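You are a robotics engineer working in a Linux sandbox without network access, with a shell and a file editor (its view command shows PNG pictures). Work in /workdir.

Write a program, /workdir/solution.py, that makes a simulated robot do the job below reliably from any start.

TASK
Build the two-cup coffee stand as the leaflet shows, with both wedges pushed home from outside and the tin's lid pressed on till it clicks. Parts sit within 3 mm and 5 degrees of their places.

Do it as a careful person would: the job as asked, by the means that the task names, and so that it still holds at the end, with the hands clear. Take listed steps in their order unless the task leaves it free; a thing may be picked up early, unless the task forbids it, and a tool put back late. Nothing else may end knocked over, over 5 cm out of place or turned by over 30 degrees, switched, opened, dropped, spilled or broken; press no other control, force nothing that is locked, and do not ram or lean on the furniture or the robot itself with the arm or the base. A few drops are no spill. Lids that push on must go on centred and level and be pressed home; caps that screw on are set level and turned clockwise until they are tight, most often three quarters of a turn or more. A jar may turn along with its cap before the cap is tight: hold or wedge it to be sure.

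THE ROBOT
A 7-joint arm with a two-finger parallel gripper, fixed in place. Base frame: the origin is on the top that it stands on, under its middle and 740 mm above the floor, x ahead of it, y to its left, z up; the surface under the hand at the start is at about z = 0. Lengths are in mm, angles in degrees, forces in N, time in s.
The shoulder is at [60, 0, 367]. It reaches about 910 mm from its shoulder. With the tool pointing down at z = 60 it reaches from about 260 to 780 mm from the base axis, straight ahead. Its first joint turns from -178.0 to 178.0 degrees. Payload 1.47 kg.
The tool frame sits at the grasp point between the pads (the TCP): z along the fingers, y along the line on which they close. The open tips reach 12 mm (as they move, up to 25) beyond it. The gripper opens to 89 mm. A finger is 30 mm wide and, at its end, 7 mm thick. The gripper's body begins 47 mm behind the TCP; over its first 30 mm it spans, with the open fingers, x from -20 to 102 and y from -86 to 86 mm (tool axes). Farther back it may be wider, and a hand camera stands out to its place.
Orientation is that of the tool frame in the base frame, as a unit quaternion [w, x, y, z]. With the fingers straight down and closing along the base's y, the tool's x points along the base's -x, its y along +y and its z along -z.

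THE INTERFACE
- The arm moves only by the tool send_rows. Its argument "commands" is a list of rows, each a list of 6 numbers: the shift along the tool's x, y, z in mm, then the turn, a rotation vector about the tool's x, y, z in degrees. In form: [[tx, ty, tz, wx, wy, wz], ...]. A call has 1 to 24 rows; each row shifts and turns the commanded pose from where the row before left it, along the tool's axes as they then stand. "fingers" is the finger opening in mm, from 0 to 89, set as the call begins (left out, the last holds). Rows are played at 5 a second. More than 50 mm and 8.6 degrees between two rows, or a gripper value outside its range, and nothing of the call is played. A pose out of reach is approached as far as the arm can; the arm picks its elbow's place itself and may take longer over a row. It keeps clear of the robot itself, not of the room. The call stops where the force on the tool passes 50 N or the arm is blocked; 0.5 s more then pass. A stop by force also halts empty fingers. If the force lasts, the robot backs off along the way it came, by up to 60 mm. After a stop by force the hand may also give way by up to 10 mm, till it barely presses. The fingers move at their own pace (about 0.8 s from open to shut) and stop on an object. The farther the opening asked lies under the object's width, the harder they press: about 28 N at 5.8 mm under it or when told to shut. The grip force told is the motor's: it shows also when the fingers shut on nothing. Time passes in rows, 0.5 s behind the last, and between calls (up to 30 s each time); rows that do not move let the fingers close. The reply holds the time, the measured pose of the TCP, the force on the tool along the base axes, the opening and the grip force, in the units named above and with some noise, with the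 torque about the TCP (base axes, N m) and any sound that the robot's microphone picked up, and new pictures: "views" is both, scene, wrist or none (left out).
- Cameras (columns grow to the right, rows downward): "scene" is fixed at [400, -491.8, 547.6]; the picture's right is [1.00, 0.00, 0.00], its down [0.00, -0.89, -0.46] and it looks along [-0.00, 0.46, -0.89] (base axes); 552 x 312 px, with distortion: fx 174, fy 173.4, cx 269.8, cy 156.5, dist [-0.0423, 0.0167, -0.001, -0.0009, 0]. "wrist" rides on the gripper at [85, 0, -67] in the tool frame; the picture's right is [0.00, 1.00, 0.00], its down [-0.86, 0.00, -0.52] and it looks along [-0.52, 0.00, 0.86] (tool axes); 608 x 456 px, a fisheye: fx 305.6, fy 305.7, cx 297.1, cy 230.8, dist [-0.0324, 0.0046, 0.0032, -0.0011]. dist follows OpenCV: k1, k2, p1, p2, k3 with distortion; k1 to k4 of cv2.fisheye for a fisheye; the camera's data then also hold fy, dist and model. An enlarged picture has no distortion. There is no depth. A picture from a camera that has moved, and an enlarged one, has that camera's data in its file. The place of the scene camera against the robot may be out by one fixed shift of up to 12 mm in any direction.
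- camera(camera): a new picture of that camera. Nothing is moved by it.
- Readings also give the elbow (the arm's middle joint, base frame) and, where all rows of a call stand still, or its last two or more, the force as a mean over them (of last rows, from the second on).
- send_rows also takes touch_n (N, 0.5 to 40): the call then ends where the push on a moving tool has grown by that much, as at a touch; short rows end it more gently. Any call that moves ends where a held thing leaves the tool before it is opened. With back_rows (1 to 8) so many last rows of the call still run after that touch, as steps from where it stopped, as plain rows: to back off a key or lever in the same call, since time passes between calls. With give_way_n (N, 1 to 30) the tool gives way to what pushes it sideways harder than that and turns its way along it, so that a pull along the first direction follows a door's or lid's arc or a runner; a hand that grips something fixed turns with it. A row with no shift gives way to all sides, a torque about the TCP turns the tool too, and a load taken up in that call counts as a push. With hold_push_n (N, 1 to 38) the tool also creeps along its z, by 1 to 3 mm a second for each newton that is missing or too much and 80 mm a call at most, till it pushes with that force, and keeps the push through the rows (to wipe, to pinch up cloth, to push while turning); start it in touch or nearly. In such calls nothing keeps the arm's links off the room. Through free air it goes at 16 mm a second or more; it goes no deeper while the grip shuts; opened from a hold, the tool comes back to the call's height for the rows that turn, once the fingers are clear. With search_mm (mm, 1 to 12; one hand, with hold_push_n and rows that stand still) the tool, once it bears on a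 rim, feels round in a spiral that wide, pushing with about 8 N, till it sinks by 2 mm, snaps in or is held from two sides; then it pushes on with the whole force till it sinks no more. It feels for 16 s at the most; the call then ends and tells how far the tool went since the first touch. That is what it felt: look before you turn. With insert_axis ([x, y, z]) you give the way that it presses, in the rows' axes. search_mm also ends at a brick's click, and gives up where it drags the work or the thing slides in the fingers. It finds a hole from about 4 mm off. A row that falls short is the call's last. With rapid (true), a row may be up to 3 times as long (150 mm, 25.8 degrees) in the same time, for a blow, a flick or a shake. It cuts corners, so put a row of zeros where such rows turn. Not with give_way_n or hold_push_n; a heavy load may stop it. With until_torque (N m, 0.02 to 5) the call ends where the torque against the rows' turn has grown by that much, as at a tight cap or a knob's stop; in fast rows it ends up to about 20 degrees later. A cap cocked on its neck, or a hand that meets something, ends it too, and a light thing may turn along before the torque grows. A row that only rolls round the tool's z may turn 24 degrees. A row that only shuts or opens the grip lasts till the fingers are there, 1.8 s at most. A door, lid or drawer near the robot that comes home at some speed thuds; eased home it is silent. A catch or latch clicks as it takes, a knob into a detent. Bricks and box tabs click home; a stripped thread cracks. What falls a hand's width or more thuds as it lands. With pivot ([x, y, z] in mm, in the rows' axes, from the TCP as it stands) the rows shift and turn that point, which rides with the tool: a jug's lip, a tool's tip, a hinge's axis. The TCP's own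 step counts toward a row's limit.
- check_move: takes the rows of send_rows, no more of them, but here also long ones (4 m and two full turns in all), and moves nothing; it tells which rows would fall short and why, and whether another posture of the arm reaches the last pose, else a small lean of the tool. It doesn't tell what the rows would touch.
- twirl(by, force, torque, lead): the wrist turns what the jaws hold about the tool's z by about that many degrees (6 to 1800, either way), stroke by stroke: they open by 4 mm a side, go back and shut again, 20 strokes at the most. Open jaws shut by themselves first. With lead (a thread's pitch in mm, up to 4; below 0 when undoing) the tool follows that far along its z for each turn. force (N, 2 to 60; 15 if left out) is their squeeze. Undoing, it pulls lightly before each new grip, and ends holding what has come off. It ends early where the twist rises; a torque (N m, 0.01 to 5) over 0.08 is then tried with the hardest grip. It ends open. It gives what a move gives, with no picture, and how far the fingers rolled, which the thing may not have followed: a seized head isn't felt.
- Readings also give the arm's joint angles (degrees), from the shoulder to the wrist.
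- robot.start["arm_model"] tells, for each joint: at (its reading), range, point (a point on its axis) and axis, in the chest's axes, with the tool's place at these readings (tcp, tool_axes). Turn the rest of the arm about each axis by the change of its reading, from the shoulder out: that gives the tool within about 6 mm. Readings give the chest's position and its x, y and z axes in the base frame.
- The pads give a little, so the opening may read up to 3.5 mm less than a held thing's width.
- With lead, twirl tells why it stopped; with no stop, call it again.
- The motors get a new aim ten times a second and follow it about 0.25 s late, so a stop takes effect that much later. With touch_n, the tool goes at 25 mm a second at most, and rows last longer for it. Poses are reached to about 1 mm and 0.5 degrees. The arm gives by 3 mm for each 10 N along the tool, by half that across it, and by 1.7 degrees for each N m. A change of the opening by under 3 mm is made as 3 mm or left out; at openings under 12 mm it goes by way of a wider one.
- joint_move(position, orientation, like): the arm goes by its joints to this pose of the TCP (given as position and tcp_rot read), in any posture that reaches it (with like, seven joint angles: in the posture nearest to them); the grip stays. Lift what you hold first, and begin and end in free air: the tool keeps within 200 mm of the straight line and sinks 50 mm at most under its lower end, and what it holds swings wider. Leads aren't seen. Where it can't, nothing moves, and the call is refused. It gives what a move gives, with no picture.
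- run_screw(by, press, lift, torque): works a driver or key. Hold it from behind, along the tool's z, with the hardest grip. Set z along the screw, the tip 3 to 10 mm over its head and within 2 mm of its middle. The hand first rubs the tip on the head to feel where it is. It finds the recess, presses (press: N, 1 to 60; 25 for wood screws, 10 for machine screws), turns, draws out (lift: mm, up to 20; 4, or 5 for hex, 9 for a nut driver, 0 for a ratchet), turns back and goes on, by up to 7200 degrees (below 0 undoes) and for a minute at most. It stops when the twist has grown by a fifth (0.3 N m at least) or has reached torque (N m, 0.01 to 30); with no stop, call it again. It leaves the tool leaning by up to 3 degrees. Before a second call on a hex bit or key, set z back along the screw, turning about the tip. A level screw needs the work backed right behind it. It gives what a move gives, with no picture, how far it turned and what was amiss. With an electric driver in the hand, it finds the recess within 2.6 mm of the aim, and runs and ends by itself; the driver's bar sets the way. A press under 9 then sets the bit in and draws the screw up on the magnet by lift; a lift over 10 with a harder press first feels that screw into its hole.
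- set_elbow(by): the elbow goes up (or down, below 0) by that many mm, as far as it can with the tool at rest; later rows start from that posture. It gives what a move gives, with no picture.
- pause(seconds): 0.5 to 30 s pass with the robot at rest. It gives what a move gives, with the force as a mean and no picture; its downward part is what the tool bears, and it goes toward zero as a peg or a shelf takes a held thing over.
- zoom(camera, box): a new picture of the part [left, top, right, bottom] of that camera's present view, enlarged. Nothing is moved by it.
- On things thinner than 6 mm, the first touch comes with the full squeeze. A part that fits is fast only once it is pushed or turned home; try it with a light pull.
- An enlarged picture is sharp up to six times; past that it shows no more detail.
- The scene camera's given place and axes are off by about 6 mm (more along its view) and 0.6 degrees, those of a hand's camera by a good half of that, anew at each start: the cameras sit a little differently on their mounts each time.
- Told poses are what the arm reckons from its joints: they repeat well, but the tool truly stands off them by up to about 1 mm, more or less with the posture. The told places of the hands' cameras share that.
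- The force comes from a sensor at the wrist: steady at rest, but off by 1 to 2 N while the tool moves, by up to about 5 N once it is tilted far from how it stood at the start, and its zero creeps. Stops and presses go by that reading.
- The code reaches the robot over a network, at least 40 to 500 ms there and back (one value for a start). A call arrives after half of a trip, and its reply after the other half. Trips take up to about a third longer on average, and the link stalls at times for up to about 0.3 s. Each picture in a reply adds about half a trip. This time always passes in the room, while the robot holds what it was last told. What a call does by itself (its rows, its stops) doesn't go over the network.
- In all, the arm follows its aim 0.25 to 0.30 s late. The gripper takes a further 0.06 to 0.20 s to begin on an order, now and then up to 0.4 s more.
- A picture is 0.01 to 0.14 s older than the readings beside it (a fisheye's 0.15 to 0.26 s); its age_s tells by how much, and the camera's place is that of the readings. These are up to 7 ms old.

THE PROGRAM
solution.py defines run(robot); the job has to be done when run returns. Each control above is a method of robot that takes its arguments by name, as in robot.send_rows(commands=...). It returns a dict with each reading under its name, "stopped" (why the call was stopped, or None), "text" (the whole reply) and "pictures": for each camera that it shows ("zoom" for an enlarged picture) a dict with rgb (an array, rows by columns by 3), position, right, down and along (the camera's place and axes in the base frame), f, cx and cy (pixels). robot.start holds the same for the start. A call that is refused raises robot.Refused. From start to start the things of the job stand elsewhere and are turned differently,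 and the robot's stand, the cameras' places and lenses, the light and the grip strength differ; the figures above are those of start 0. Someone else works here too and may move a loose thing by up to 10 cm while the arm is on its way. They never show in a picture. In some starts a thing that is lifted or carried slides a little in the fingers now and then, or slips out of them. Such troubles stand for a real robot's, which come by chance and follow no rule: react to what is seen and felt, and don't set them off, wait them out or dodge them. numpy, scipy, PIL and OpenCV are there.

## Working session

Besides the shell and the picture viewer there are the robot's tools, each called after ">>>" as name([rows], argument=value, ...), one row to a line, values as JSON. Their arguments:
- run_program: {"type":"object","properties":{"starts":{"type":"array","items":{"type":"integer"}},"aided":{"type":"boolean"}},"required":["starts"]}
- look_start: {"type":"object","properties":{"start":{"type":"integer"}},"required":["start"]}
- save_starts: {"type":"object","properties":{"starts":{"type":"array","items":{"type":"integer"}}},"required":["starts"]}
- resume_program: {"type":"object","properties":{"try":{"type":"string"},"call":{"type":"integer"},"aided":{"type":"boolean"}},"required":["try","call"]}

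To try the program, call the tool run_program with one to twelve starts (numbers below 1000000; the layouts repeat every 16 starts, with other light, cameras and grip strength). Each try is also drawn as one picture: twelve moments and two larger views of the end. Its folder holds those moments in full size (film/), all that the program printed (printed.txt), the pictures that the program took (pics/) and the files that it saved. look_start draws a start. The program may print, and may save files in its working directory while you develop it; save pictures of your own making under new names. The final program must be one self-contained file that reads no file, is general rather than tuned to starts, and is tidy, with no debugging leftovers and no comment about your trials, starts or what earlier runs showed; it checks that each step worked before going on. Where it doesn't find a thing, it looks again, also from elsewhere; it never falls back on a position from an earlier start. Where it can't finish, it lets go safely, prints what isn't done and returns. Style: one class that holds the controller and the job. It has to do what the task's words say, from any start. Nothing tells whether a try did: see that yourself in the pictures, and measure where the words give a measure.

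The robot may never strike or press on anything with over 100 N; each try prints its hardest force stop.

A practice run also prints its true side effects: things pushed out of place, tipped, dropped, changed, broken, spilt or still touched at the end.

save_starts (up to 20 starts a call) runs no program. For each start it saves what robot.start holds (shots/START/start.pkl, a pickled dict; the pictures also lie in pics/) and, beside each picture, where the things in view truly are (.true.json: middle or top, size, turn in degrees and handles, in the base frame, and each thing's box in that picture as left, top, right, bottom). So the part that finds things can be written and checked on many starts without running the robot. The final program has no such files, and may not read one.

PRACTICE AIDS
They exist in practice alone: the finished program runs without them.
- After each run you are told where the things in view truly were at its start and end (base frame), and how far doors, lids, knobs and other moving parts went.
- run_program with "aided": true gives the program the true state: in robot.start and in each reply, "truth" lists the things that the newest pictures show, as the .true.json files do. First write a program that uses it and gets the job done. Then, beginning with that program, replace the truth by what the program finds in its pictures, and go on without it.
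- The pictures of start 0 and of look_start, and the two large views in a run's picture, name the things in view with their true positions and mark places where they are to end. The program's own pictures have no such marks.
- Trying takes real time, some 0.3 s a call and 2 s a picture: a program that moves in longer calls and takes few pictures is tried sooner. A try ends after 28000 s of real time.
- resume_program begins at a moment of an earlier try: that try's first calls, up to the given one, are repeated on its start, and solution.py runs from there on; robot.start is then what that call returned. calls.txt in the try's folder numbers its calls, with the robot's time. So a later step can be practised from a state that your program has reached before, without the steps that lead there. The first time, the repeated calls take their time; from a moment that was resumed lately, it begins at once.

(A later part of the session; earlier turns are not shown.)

```bash
cd /workdir && for s in 1 6 18; do echo "=== $s"; cat runs/063_start$s/printed.txt | head -5; cat runs/063_start$s/log.txt | tr -s ' ' | cut -c1-150 | tail -19; done
```

```text
=== 1
 grip board #2 lean 0 yaw 100 spin None room 11.3
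 v36 board ok 0.97 at [268.1 103.3 -0.2 10.4 0.2 -0.1] d [-0.8 -0.3 -0. -0. -0. 0.2]
 v37 board ok 0.90 at [267.7 103.4 -0.2 10.5 0.2 -0.1] d [-0.4 0.2 -0. -0. -0. 0.1]
 drag spot [249.98 149.99 -0.23 10.5 0.19 -0.07] 0.2
 #114 t200.7 send_ {} p[291.1, 153.3, 27.0] F[0.6, -0.2, -3.1] w51.2/21.5 q[32, 21, 0, 164, -2, -5, 115] 
 #115 t202.7 send_ {'touch_n': 12} p[287.1, 164.8, 27.9] F[0.5, -0.2, -2.9] w51.2/21.8 q[35, 21, 1, 164, -1, -4, 116] 
 #116 t204.7 send_ {'touch_n': 12} p[283.0, 176.5, 28.7] F[0.6, -0.4, -3.0] w51.2/21.5 q[37, 21, 1, 163, 0, -4, 118] 
 #117 t206.7 send_ {'touch_n': 12} p[279.1, 188.3, 28.8] F[0.6, -0.3, -3.2] w51.2/22.3 q[40, 21, 1, 162, 1, -3, 119] 
 #118 t208.7 send_ {'touch_n': 12} p[274.6, 199.3, 28.2] F[0.8, -0.2, -3.1] w50.8/21.6 q[42, 21, 1, 161, 2, -2, 120] 
 #119 t209.9 send_ {} p[274.7, 199.4, 25.3] F[0.8, 0.0, -3.2] w50.8/21.8 q[42, 22, 1, 161, 2, -3, 120] 
 #120 t212.0 send_ {'fingers': 53.9} p[274.6, 199.4, 25.3] F[0.6, 0.0, -0.3] w53.5/0.0 q[42, 22, 1, 161, 2, -3, 120] 
 #121 t213.4 send_ {'fingers': 58.0} p[274.6, 199.3, 25.3] F[0.5, 0.0, -0.4] w57.5/0.1 q[42, 22, 1, 161, 2, -3, 120] 
 #122 t215.0 send_ {} p[274.8, 199.3, 49.8] F[0.6, 0.2, -0.2] w57.5/0.1 q[43, 15, 1, 163, 3, 2, 120] 
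 #123 t216.6 send_ {'fingers': 67.0} p[274.8, 199.2, 49.8] F[0.6, 0.2, -0.1] w66.4/0.1 q[43, 15, 1, 163, 3, 2, 120] 
 #124 t218.0 send_ {} p[274.9, 199.3, 104.9] F[0.6, 0.2, 0.1] w66.4/0.1 q[44, 0, -1, 165, 1, 16, 122] 
 grip board #0 lean 0 yaw -169 spin 0 room 18.7
 v38 board ok 0.96 at [253. 150.1 -0.2 10.7 0.2 -0.1] d [ 2.2 0.3 0. -0. -0. 0.2]
 v39 board ok 0.84 at [252.6 150.2 -0.2 10.7 0.2 -0.1] d [-0.4 0.2 -0. -0. -0. 0.1]
 #138 t246.6 send_ {'touch_n': 3} p[237.3, 147.4, 24.9] F[1.1, -0.2, -3.2] w45.6/22.0 q[39, 21, 2, 172, 3, -12, 27] stopped in row 5: the force on the
=== 6
 grip board #16 lean 12 yaw 96 spin None room 24.8
 v30 board ok 1.00 at [217.8 65.6 -0. 6.2 -0. -0. ] d [ 1. -1.1 -0. -0. -0. 0.1]
 v31 board ok 0.90 at [216.8 65.6 -0. 6.2 -0. 0. ] d [-1. 0.1 -0. 0. -0. 0. ]
 drag spot [260. 140. -0. 6.23 -0. 0. ] 0.2
 #86 t124.3 send_ {} p[254.1, 20.3, 30.0] F[0.2, -0.3, -3.2] w51.3/27.0 q[14, 17, -1, 164, 104, 12, -7] 
 #87 t126.8 send_ {'touch_n': 12} p[265.7, 39.1, 31.1] F[-0.3, -0.7, -2.7] w51.3/27.2 q[16, 17, 1, 163, 102, 12, -1] 
 #88 t129.1 send_ {'touch_n': 12} p[276.2, 56.9, 30.4] F[0.0, -0.1, -2.8] w51.3/27.3 q[17, 18, 3, 161, 101, 11, 3] 
 #89 t131.5 send_ {'touch_n': 12} p[287.4, 75.7, 29.9] F[0.2, -0.2, -2.7] w51.3/26.7 q[19, 19, 5, 159, 100, 10, 8] 
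 #90 t134.0 send_ {'touch_n': 12} p[298.2, 94.4, 29.4] F[-0.5, 0.0, -2.5] w51.3/27.1 q[20, 20, 7, 157, 97, 9, 14] 
 #91 t135.0 send_ {} p[298.4, 94.8, 27.4] F[-0.5, -0.5, 0.5] w51.3/27.8 q[20, 21, 7, 156, 98, 9, 12] 
 #92 t136.8 send_ {'fingers': 54.4} p[298.5, 94.5, 26.3] F[0.2, -0.4, 0.5] w54.7/0.0 q[20, 21, 7, 156, 98, 9, 12] 
 #93 t138.0 send_ {'fingers': 59.0} p[298.5, 94.5, 26.3] F[0.3, -0.3, 0.4] w58.9/0.1 q[20, 21, 7, 156, 98, 9, 12] 
 #94 t139.4 send_ {} p[298.7, 89.4, 50.4] F[0.2, 0.2, 0.5] w58.9/0.1 q[20, 13, 7, 162, 83, 10, 27] 
 #95 t140.6 send_ {'fingers': 68.0} p[298.7, 89.5, 50.3] F[0.2, 0.2, 0.6] w67.6/0.0 q[20, 13, 7, 162, 83, 10, 27] 
 #96 t141.8 send_ {} p[299.7, 77.8, 104.1] F[-0.1, -0.2, 0.3] w67.6/0.1 q[18, -6, 0, 171, 43, 17, 60] 
 grip board #0 lean 0 yaw -174 spin 0 room 25.0
 v32 board ok 0.95 at [261.7 139.7 -0. 6.8 -0. 0. ] d [ 0.8 -0.6 -0. 0. -0. 0.6]
 v33 board ok 0.92 at [261.6 139.4 -0. 6.8 -0. 0. ] d [-0.1 -0.3 0. 0. 0. 0. ]
 #110 t166.1 send_ {'touch_n': 3} p[246.3, 137.3, 26.3] F[0.4, 0.3, -3.3] w45.5/27.6 q[38, 20, -3, 172, -5, -12, 33] stopped in row 6: the force on th
=== 18
 grip board #7 lean 6 yaw -91 spin None room 11.8
 v30 board ok 1.00 at [206.3 70.7 0. -1.2 -0. -0. ] d [ 0.4 0.8 0. -0. -0. 0. ]
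 v31 board ok 0.84 at [206.9 71.5 0. -1.2 -0. -0. ] d [ 0.6 0.8 0. -0. -0. 0. ]
 drag spot [270. 120. 0. -1.2 -0. -0. ] 0.2
 #86 t125.0 send_ {} p[239.6, 117.5, 30.8] F[0.1, 0.1, -3.0] w51.1/20.2 q[44, 20, -23, 165, -76, -2, 10] 
 #87 t128.0 send_ {'touch_n': 12} p[255.4, 129.4, 29.9] F[-0.3, 0.1, -3.1] w51.1/21.0 q[36, 19, -12, 163, -64, 2, -1] 
 #88 t130.2 send_ {'touch_n': 12} p[270.0, 141.3, 29.9] F[-0.3, 0.1, -3.0] w51.1/20.6 q[30, 19, -6, 161, -57, 4, -7] 
 #89 t132.5 send_ {'touch_n': 12} p[286.3, 153.9, 30.5] F[-0.3, 0.1, -3.1] w51.1/21.1 q[27, 20, 0, 158, -51, 7, -11] 
 #90 t134.7 send_ {'touch_n': 12} p[301.5, 165.9, 29.6] F[-0.2, 0.2, -3.0] w51.1/20.1 q[24, 21, 4, 156, -47, 9, -14] 
 #91 t135.7 send_ {} p[301.6, 166.2, 27.3] F[-0.3, 0.2, -3.1] w51.1/20.6 q[25, 22, 3, 155, -48, 8, -14] 
 #92 t138.3 send_ {'fingers': 54.2} p[301.5, 166.2, 27.3] F[-0.3, 0.2, -0.2] w53.6/0.1 q[25, 22, 3, 155, -48, 8, -14] 
 #93 t139.5 send_ {'fingers': 58.5} p[301.5, 166.2, 27.2] F[-0.3, 0.3, -0.2] w58.9/0.3 q[25, 22, 3, 155, -48, 8, -14] 
 #94 t141.0 send_ {} p[301.2, 168.7, 52.5] F[-0.3, 0.3, -0.3] w58.9/0.0 q[18, 16, 12, 158, -39, 13, -21] 
 #95 t142.2 send_ {'fingers': 67.5} p[301.2, 168.7, 52.4] F[-0.4, 0.3, -0.4] w67.6/0.0 q[18, 16, 11, 158, -39, 13, -21] 
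 #96 t143.4 send_ {} p[301.7, 174.9, 107.1] F[-0.2, 0.1, -0.4] w67.6/0.2 q[11, 1, 26, 160, -13, 23, -40] 
 grip board #0 lean 0 yaw 179 spin 0 room 25.0
 v32 board ok 0.85 at [269.1 120.5 0. -1.3 -0. -0. ] d [-0.3 -0.2 0. 0. -0. -0.1]
 v33 board ok 0.89 at [269.1 120.5 0. -1.3 0. -0. ] d [ 0.1 -0.1 0. 0. 0. 0. ]
 #110 t169.2 send_ {'touch_n': 3} p[253.9, 120.4, 25.8] F[-0.3, 0.0, -3.3] w45.6/20.7 q[31, 20, 1, 172, 1, -12, 32] stopped in row 6: the force on the
```

```bash
cd /workdir && cat runs/063_start1/log.txt | tr -s ' ' | cut -c1-220 | tail -48 | head -30
```

```text
 cal [-0.92 0.27 1.11 -0.3 -0.42 -0.07] [ 315.77 -250.06 27.8 0. 0. 0. ] 0.89 from [ 317.01 -257.44 27.8 -0.02 0. 0. ]
 v17 full parts rack ok 0.97 at [376. 94.9 12. 0.1 -0. -0. ] d [-1.3 5.6 -0. -0. -0. 0.1]
 v18 full sock rack ok 0.75 at [ 461.4 -584.8 110. 0. -0. 0. ] d [-1.1 0.4 0. 0. -0. 0.1]
 v19 board ok 0.89 at [200.8 82.7 -0. 9.2 -0. -0. ] d [-3.2 0.2 -0. -0. -0. -0.4]
 v20 lid ok 0.86 at [ 133.9 -246.9 0. 1. 0. 0. ] d [-1.9 0.1 0. 0. 0. 0. ]
 v21 tin ok 0.94 at [ 131.3 -378.4 0. -0.2 0. 0. ] d [-1.7 -0.4 0. 0. 0. -0. ]
 v22 cup ok 0.87 at [ 233.8 -510.4 0. -6.5 -0. 0. ] d [-0.3 -0.7 0. 0. -0. -1. ]
 v23 cup ok 0.91 at [ 107.1 -457.9 0. -5.7 0. -0. ] d [-0.1 0.6 0. -0. 0. -1.8]
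 v24 dish ok 0.92 at [ 325.2 -640.8 0. 5. -0. -0. ] d [-4.7 -1.2 0. -0. -0. 0.1]
 v25 dish ok 0.75 at [ 322.1 -500.6 0. 0.1 0. -0. ] d [-4.1 0.3 0. -0. 0. 0.1]
 v26 collar ok 1.00 at [ 226.8 -609.7 0. 2.2 0. -0. ] d [-3.3 -1.2 0. -0. 0. -0. ]
 v27 collar ok 0.93 at [ 115. -678.9 0. 2.5 0. -0. ] d [-5.5 -4.5 0. -0. 0. -0. ]
 v28 wedge ok 0.90 at [ 193.6 -327.3 -0. 74.3 -0. -0. ] d [-0.2 1. -0. -0. -0. 3.5]
 v29 wedge ok 0.92 at [ 148.5 -144.5 -0. -82.1 -0. 0. ] d [ 1.9 -1.3 -0. 0. -0. 0. ]
 grip board #16 lean 12 yaw 99 spin None room 13.2
 v30 board ok 1.00 at [200.6 82.1 -0. 9.3 -0. -0. ] d [-0.2 -0.6 -0. -0. -0. 0.2]
 #83 t143.2 send_ {'touch_n': 4} p[239.6, 36.5, 35.6] F[0.1, 0.0, 0.3] w68.0/0.1 q[15, 15, 3, 167, 106, 12, -8] stopped in row 1: the force on the tool changed by as much as was asked; th 
FIND AGAIN board [200.62 82.12 -0. 9.34 -0. -0. ] near [200.62 82.12 7. ]
 make_out v[31, 32] board at [201. 82. 7.] 1 -> 0.05 [205. 92. -0.2 9.7 0.2 0. ] cpu 1
 make_out v[34, 35] board at [269. 105. 7.] 209 -> 0.96 [268.8 103.8 -0.2 10.2 0.2 -0.1] cpu 10
FOUND [268.8 103.77 -0.23 10.23 0.19 -0.07]
 grip board #2 lean 0 yaw 100 spin None room 11.3
 v36 board ok 0.97 at [268.1 103.3 -0.2 10.4 0.2 -0.1] d [-0.8 -0.3 -0. -0. -0. 0.2]
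 v37 board ok 0.90 at [267.7 103.4 -0.2 10.5 0.2 -0.1] d [-0.4 0.2 -0. -0. -0. 0.1]
 drag spot [249.98 149.99 -0.23 10.5 0.19 -0.07] 0.2
 #114 t200.7 send_ {} p[291.1, 153.3, 27.0] F[0.6, -0.2, -3.1] w51.2/21.5 q[32, 21, 0, 164, -2, -5, 115] 
 #115 t202.7 send_ {'touch_n': 12} p[287.1, 164.8, 27.9] F[0.5, -0.2, -2.9] w51.2/21.8 q[35, 21, 1, 164, -1, -4, 116] 
 #116 t204.7 send_ {'touch_n': 12} p[283.0, 176.5, 28.7] F[0.6, -0.4, -3.0] w51.2/21.5 q[37, 21, 1, 163, 0, -4, 118] 
 #117 t206.7 send_ {'touch_n': 12} p[279.1, 188.3, 28.8] F[0.6, -0.3, -3.2] w51.2/22.3 q[40, 21, 1, 162, 1, -3, 119] 
 #118 t208.7 send_ {'touch_n': 12} p[274.6, 199.3, 28.2] F[0.8, -0.2, -3.1] w50.8/21.6 q[42, 21, 1, 161, 2, -2, 120] 
```

```bash
cd /workdir && timeout 560 python offline.py 2>&1 | cut -c1-260 | tail -40
```

```text
0 wedge[#512 l30 r3->117,-530 2s] wedge[#0 l0 r12->181,-410 0s] board[#2 l0 r25->250,150 0s] collar[#215 l-38 r19->300,-560 6s] sock(#1 l-12 r7) 12s
1 wedge[#506 l22 r16->119,-550 1s] wedge[#0 l0 r23->197,-410 2s] board[#16 l12 r5->260,140 0s] sock(#1 l-12 r7) 6s
2 wedge[#24 l38 r10->174,-411 0s] wedge[#0 l0 r17->239,-510 0s] board[#7 l6 r12->270,120 0s] collar[#157 l-12 r25->200,-600 1s] collar[#79 l-12 r25->160,-600 1s] sock(#1 l-12 r7) 8s
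3 wedge[#24 l38 r8->176,-391 0s] wedge[#0 l0 r17->215,-509 0s] board[#2 l0 r25->250,150 0s] collar[#105 l-12 r25->200,-600 1s] collar[#293 l-38 r9->300,-560 5s] sock(#1 l-12 r7) 12s
4 wedge[#24 l38 r10->282,-490 0s] wedge[#39 l0 r4->163,-410 1s] board[#2 l0 r25->270,120 0s] collar[#159 l-22 r15->260,-580 2s] collar[#157 l-12 r25->200,-600 1s] sock(#1 l-12 r7) 10s
5 wedge[#213 l30 r14->294,-392 1s] wedge[#78 l0 r13->220,-490 0s] board[#2 l0 r25->230,230 1s] sock(#2 l12 r11) 7s
6 wedge[#6 l12 r4->280,-490 1s] board[#9 l6 r22->260,140 0s] collar[#157 l-12 r9->260,-580 2s] collar[#157 l-12 r25->200,-600 1s] sock(#1 l-12 r7) 9s
7 wedge[#494 l0 r17->280,-490 0s] wedge[#0 l0 r18->120,-410 1s] board[#2 l0 r25->250,170 0s] collar[#107 l-22 r25->260,-580 2s] sock(#1 l-12 r7) 8s
8 wedge[#213 l30 r18->176,-391 1s] wedge[#0 l0 r16->238,-510 0s] collar[#287 l-12 r16->260,-580 1s] collar[#157 l-12 r25->200,-600 1s] sock(#1 l-12 r7) 9s
9 wedge[#51 l22 r10->265,-491 1s] board[#8 l6 r25->250,150 2s] collar[#159 l-22 r15->260,-580 2s] collar[#105 l-12 r25->200,-600 1s] sock(#1 l-12 r7) 10s
10 wedge[#506 l22 r11->121,-390 0s] wedge[#0 l0 r17->277,-510 0s] board[#4 l0 r16->250,150 0s] collar[#291 l-30 r15->260,-580 5s] collar[#53 l-12 r25->180,-600 1s] sock(#1 l-12 r7) 12s
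11 wedge[#12 l22 r11->132,-394 0s] wedge[#0 l0 r15->260,-510 0s] board[#4 l0 r22->260,140 0s] collar[#157 l-12 r25->260,-580 1s] sock(#1 l-12 r7) 7s
12 wedge[#512 l30 r9->124,-391 0s] wedge[#39 l0 r18->83,-510 0s] board[#2 l0 r25->250,170 0s] collar[#157 l-12 r25->200,-600 1s] sock(#1 l-12 r7) 7s
13 wedge[#512 l30 r11->190,-399 3s] board[#2 l0 r25->260,130 0s] wedge(#39 l0 r25) collar[#79 l-12 r25->200,-600 1s] sock(#1 l-12 r7) 8s
14 wedge[#24 l38 r6->180,-390 0s] wedge[#51 l22 r13->211,-505 0s] board[#2 l0 r15->250,150 0s] collar[#105 l-12 r25->180,-600 1s] collar[#159 l-22 r12->260,-580 2s] sock(#1 l-12 r7) 9s
15 wedge[#207 l22 r13->179,-390 1s] wedge[#0 l0 r15->199,-510 0s] board[#2 l0 r10->240,160 0s] collar[#157 l-12 r25->180,-600 1s] sock(#1 l-12 r7) 7s
```

```bash
cd /workdir && cat final.py && python final.py && awk 'length>120' solution.py | wc -l && wc -l solution.py && grep -n "last_fit\|report\|print(" solution.py && sed -n 1,25p solution.py && sed -n 330,495p src/c_class.py
```

```text
"""Makes solution.py from the sources, without the development hooks."""
import re
s=''.join(open(f'/workdir/src/{f}').read() for f in ('a_geometry.py','b_vision.py','b2_colour.py','c_class.py','d_job.py','z_run.py'))
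s=re.sub(r'^ *self\.last_fit = .*\n','',s,flags=re.M)
s=s.replace('        first = best\n','').replace('        self.report(part)\n','')
assert 'last_fit' not in s and 'PRESS' not in s and 'report' not in s
open('/workdir/solution.py','w').write(s)
0
1884 solution.py
1773:        print(f"Trying again, since {trouble}.")
1876:            print(f"Not done, since {trouble}. Still to put in: {', '.join(kind for kind, _ in to_do) or 'that part'}.")
1880:            print(f"The hand stays where it is, since {trouble}.")
"""Builds the two-cup coffee stand.

Every part is found by its colour, then measured by fitting its edges to enlarged pictures of the wrist camera,
which is first calibrated on the stand's base. A part is measured again in the hand, felt into its seat, and
checked in a last picture. Lengths are in mm, angles in degrees; poses are 4 x 4 matrices in the base frame.
"""
from functools import lru_cache
from itertools import chain, islice, product
from types import SimpleNamespace as Record

import cv2
import numpy as np
from numpy.linalg import inv, norm
from scipy.ndimage import gaussian_filter1d
from scipy.optimize import minimize
from scipy.spatial import ConvexHull
from scipy.spatial.transform import Rotation


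# ---------------------------------------------------------------- poses

def rotated(rotation, position=(0, 0, 0)):
    T = np.eye(4)
    T[:3, :3], T[:3, 3] = rotation.as_matrix(), position
    return T
            finger_views.append(self.snap())
        self.mount = twist(np.mean([untwist(inv(view.tool) @ view.told) for view in finger_views]
                                   + [untwist(self.mount)], axis=0))
        for view in finger_views:
            view.tool = view.told @ inv(self.mount)
        best = Record(share=0, T=base.T, error=np.zeros(6))
        for start in (pose(), pose(), pose(4, 4), pose(-4, -4), pose(4, -4), pose(-4, 4)):
            T, share = self.fit(base, best.T @ start, views, best.T, (20, 20, 0.2, 0, 0, 5),
                                (5, 5, 4, 3, 3, 2, 2, 1.5, 1, 1, 0.7, 0.5, 0.4, 0.3, 0.3), finger_views)
            if share > best.share + 0.01:
                best = Record(share=share, T=pose(*T[:2, 3], BASE_TOP, yaw_of(T)), error=self.camera_error)
            if best.share > 0.7 and start[0, 3]:
                break
        self.last_fit = best
        self.calibrated = best.share > 0.45
        base.T, self.camera_error = best.T, best.error * self.calibrated
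        return self.calibrated

    # ------------------------------------------------------------ finding

    def scan(self, points, side=0):
        """Whole pictures from over these points of the table."""
        views = []
        self.fingers(89)
        for point in points:
            goal = self.lookout(np.r_[point, 0], side)
            if goal is not None:
                self.travel(goal)
                views.append(self.snap())
                views[-1].colours = colour_maps(views[-1].rgb)
        return views

    def confirm(self, part):
        """Looks from above whether a part is about where it is thought to be, and measures it."""
        if not self.calibrated:
            return self.calibrate()
        goal = self.lookout(apply(part.T, part.shape.middle))
        if goal is None:
            return False
        self.travel(goal)
        turns = np.array(TURNS.get(part.kind, (0, 1.5, -1.5)))
        turns = np.r_[turns, turns + 180] if part.kind == "wedge" else turns
        return self.measure(part, self.close_up(part, 22), 12, turns, least=0.25 if part.kind in RACKS else 0.42)

    def discover(self, kind, views):
        """Finds a standing thing by its colours, in the views or else in new ones, and confirms it by its edges."""
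        part = self.thing(kind, pose())
        self.base = self.base or part
        for side in (None, 0, 60, -60):
            views = views if side is None else self.scan(SCAN, side)
            for view in views:
                view.camera = view.told @ twist(self.camera_error)
            for part.T in likely_poses(kind, views, self.things):
                if self.confirm(part):
                    return part
        raise RuntimeError(f"the {kind} is nowhere to be seen")

    def survey(self):
        """Finds the base, the two racks with what they hold, and the loose parts."""
        views = self.scan(SCAN)
        self.things.append(self.discover("base", views))
        for name, held in RACKS.items():
            rack = self.discover(name, views)
            self.things += [self.thing(kind, rack.T @ place) for kind, place in held]
        self.surroundings.append(self.thing("leaflet and wall", self.things[1].T))
        self.clutter = 120
        for kind in LOOSE:
            self.things.append(self.discover(kind, views))
        self.map_table()

    def map_table(self):
        """Notes where there is known to be table: among all the things, and among the small loose ones."""
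        small = [ring(40, 0, *thing.T[:2, 3], 8) for thing in self.things if thing.kind in LOOSE[1:]]
        every = small + [apply(thing.T, thing.shape.corners) for thing in self.things]
        self.table, self.field = (np.insert(ConvexHull(np.vstack(points)[:, :2]).equations, 2, 0, 1)
                                  for points in (every, small))

    def judge(self, part, start, views, tilt):
        """Fits a pose, free to tilt by about so much, to the views; gives how well it shows in each, and the pose."""
        frame, scores = pose(*apply(start, part.shape.middle)), []
        spread, doubts = (3, 3, 0.7 * tilt, tilt, tilt, 4), (2, 2, 1.5, 1.5, 1, 1, 0.7, 0.5, 0.35)
        T = self.fit(part, start, views, frame, spread, doubts)[0]
        for view in views:
            shown = len(outline(part.shape, T, view, self.blockers(part, view))[0])
            whole = len(outline(part.shape, T, view, [])[0])
            score = self.fit(part, T, [view], frame, (0.7, 0.7, 0, 0, 0, 0), (0.7, 0.5, 0.35, 0.3))[1]
            scores.append(score * min(1, 0.4 + shown / (whole + 1)))
        centres = [apply(other.T, other.shape.centre) for other in self.others(part)]
        taken = norm(centres - apply(T, part.shape.centre), axis=1).min() < 10
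        possible = not taken and lowest(part.shape, T) > -5 and (part.kind != "board" or tilt_of(T) < 90)
        if part.kind == "tin" and mouth_is_red(T, views):
            T = T @ pose(z=62, pitch=180)
        return possible * (min(scores) + np.mean(scores)) / 2, T

    def any_attitude(self, part, views, point, reach):
        """The likeliest poses of a part that lies or leans anyhow near a point, by a search from coarse to fine."""
        def varied(T):
            middle = pose(*apply(T, shape.middle))
            nudge = twist(step * np.r_[0, 0, 1.2, [80 / shape.radius] * 3] * chance.normal(size=6))
            T = middle @ nudge @ inv(middle) @ T
            if step > 2 and chance.random() < 0.4:
                spin, flip = chance.uniform(0, 360), 180 * (chance.random() < 0.3)
                T = T @ pose(*shape.middle, spin, flip) @ pose(*-shape.middle)
            return raised(T, max(0, -2 - lowest(shape, T)))

        shape, chance = part.shape, np.random.default_rng(0)
        seeds = [grounded(shape, rotated(turn)) for turn in Rotation.random(4000, chance)]
        seeds = sorted(seeds, key=lambda T: apply(T, shape.centre)[2] * chance.uniform(0.3, 1))[:1500]
        seeds = [shifted(T, point + [0, 0, chance.uniform(0, 20)]) for T in seeds]
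        rounds = ((10, 100), (7, 80), (5, 60), (4, 40), (3, 25), (2, 12), (1.5, 10))
        for step, keep in rounds[0 if shape.radius > 80 else 2:]:
            best = []
            for T in self.search(part, views, seeds, pose(), reach, step, COLOURS[part.kind]):
                if len(best) < keep and all(np.abs(apply(T - other, shape.corners)).max() > 2 * step for other in best):
                    best.append(T)
            seeds, reach = best + [varied(T) for T in best for _ in range(18)], 2 * step
        return best

    def make_out(self, part, point, seeds, reach, anyhow=False):
        """The pose of a part that lies near a point like one of the seeds, or else anyhow, and how well it shows."""
        views, fits = self.views_of(point, part.shape.radius + reach + 25 * anyhow + 5), [(0, None)]
        if len(views) == 2:
            fits += [self.judge(part, T, views, 1) for T in self.search(part, views, seeds, pose(), reach)[:10]]
            if anyhow and max(score for score, _ in fits) < 0.72:
                floor = np.r_[point[:2], lowest(part.shape, seeds[0])]
                starts = self.any_attitude(part, views, floor, reach + max(20, part.shape.radius / 2))
                fits += [(score - 0.04, T) for score, T in (self.judge(part, T, views, 4) for T in starts)]
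        self.last_fit = Record(views=views, fits=fits)
        return max(fits, key=lambda fit: fit[0])

    def find_again(self, part, near, stood=True):
        """Finds a part that has fallen or been moved near a point: where it stood, in its seat, or lying anyhow.

        A doubtful match counts only once pictures from other sides have shown no better one.
        """
        for T in [part.T] * stood + ([] if part.place is None else [self.base.T @ part.place]):
            middle = apply(T, part.shape.middle)
            if norm((middle - near)[:2]) < 60 + part.shape.radius / 2:
                score, T = self.make_out(part, middle, [T], 8)
                if score > 0.5:
                    part.T = T
                    return
        yaws = np.linspace(0, 360, int(1.5 * part.shape.radius), endpoint=False)
        others, here, best = self.others(part), [near[:2]], (0, None)
        for points, side, enough in ((here, 0, 0.68), (here, 70, 0.6), (here, -70, 0.55),
                                     (SCAN, 0, 0.5), (SCAN, 60, 0.5), (SCAN, -60, 0.5)):
            places = patches(part.kind, self.scan(points, side), others)
            places = [place for place in places if not any(contains(thing, place) for thing in self.surroundings)]
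            places = sorted(places, key=lambda place: norm((place - near)[:2]))[:4]
            if side == 70:
                places.append(np.r_[near[:2], level_under(near, others)])
            for place in places:
                seeds = [pose(*place, yaw) @ rest for rest in rests(part.kind)
                         for yaw in (yaws[:1] if part.kind in ROUND and abs(rest[2, 2]) > 0.99 else yaws)]
                found = self.make_out(part, apply(seeds[0], part.shape.middle), seeds, 22, anyhow=True)
                best = max(best, found, key=lambda fit: fit[0])
                if best[0] > 0.68:
                    break
            if best[0] > enough:
                part.T = best[1]
                return
        raise RuntimeError(f"the {part.kind} is nowhere to be seen")
```

```bash
cd /workdir && cp solution.py tmp/solution_064.py
```

```text
(no output)
```

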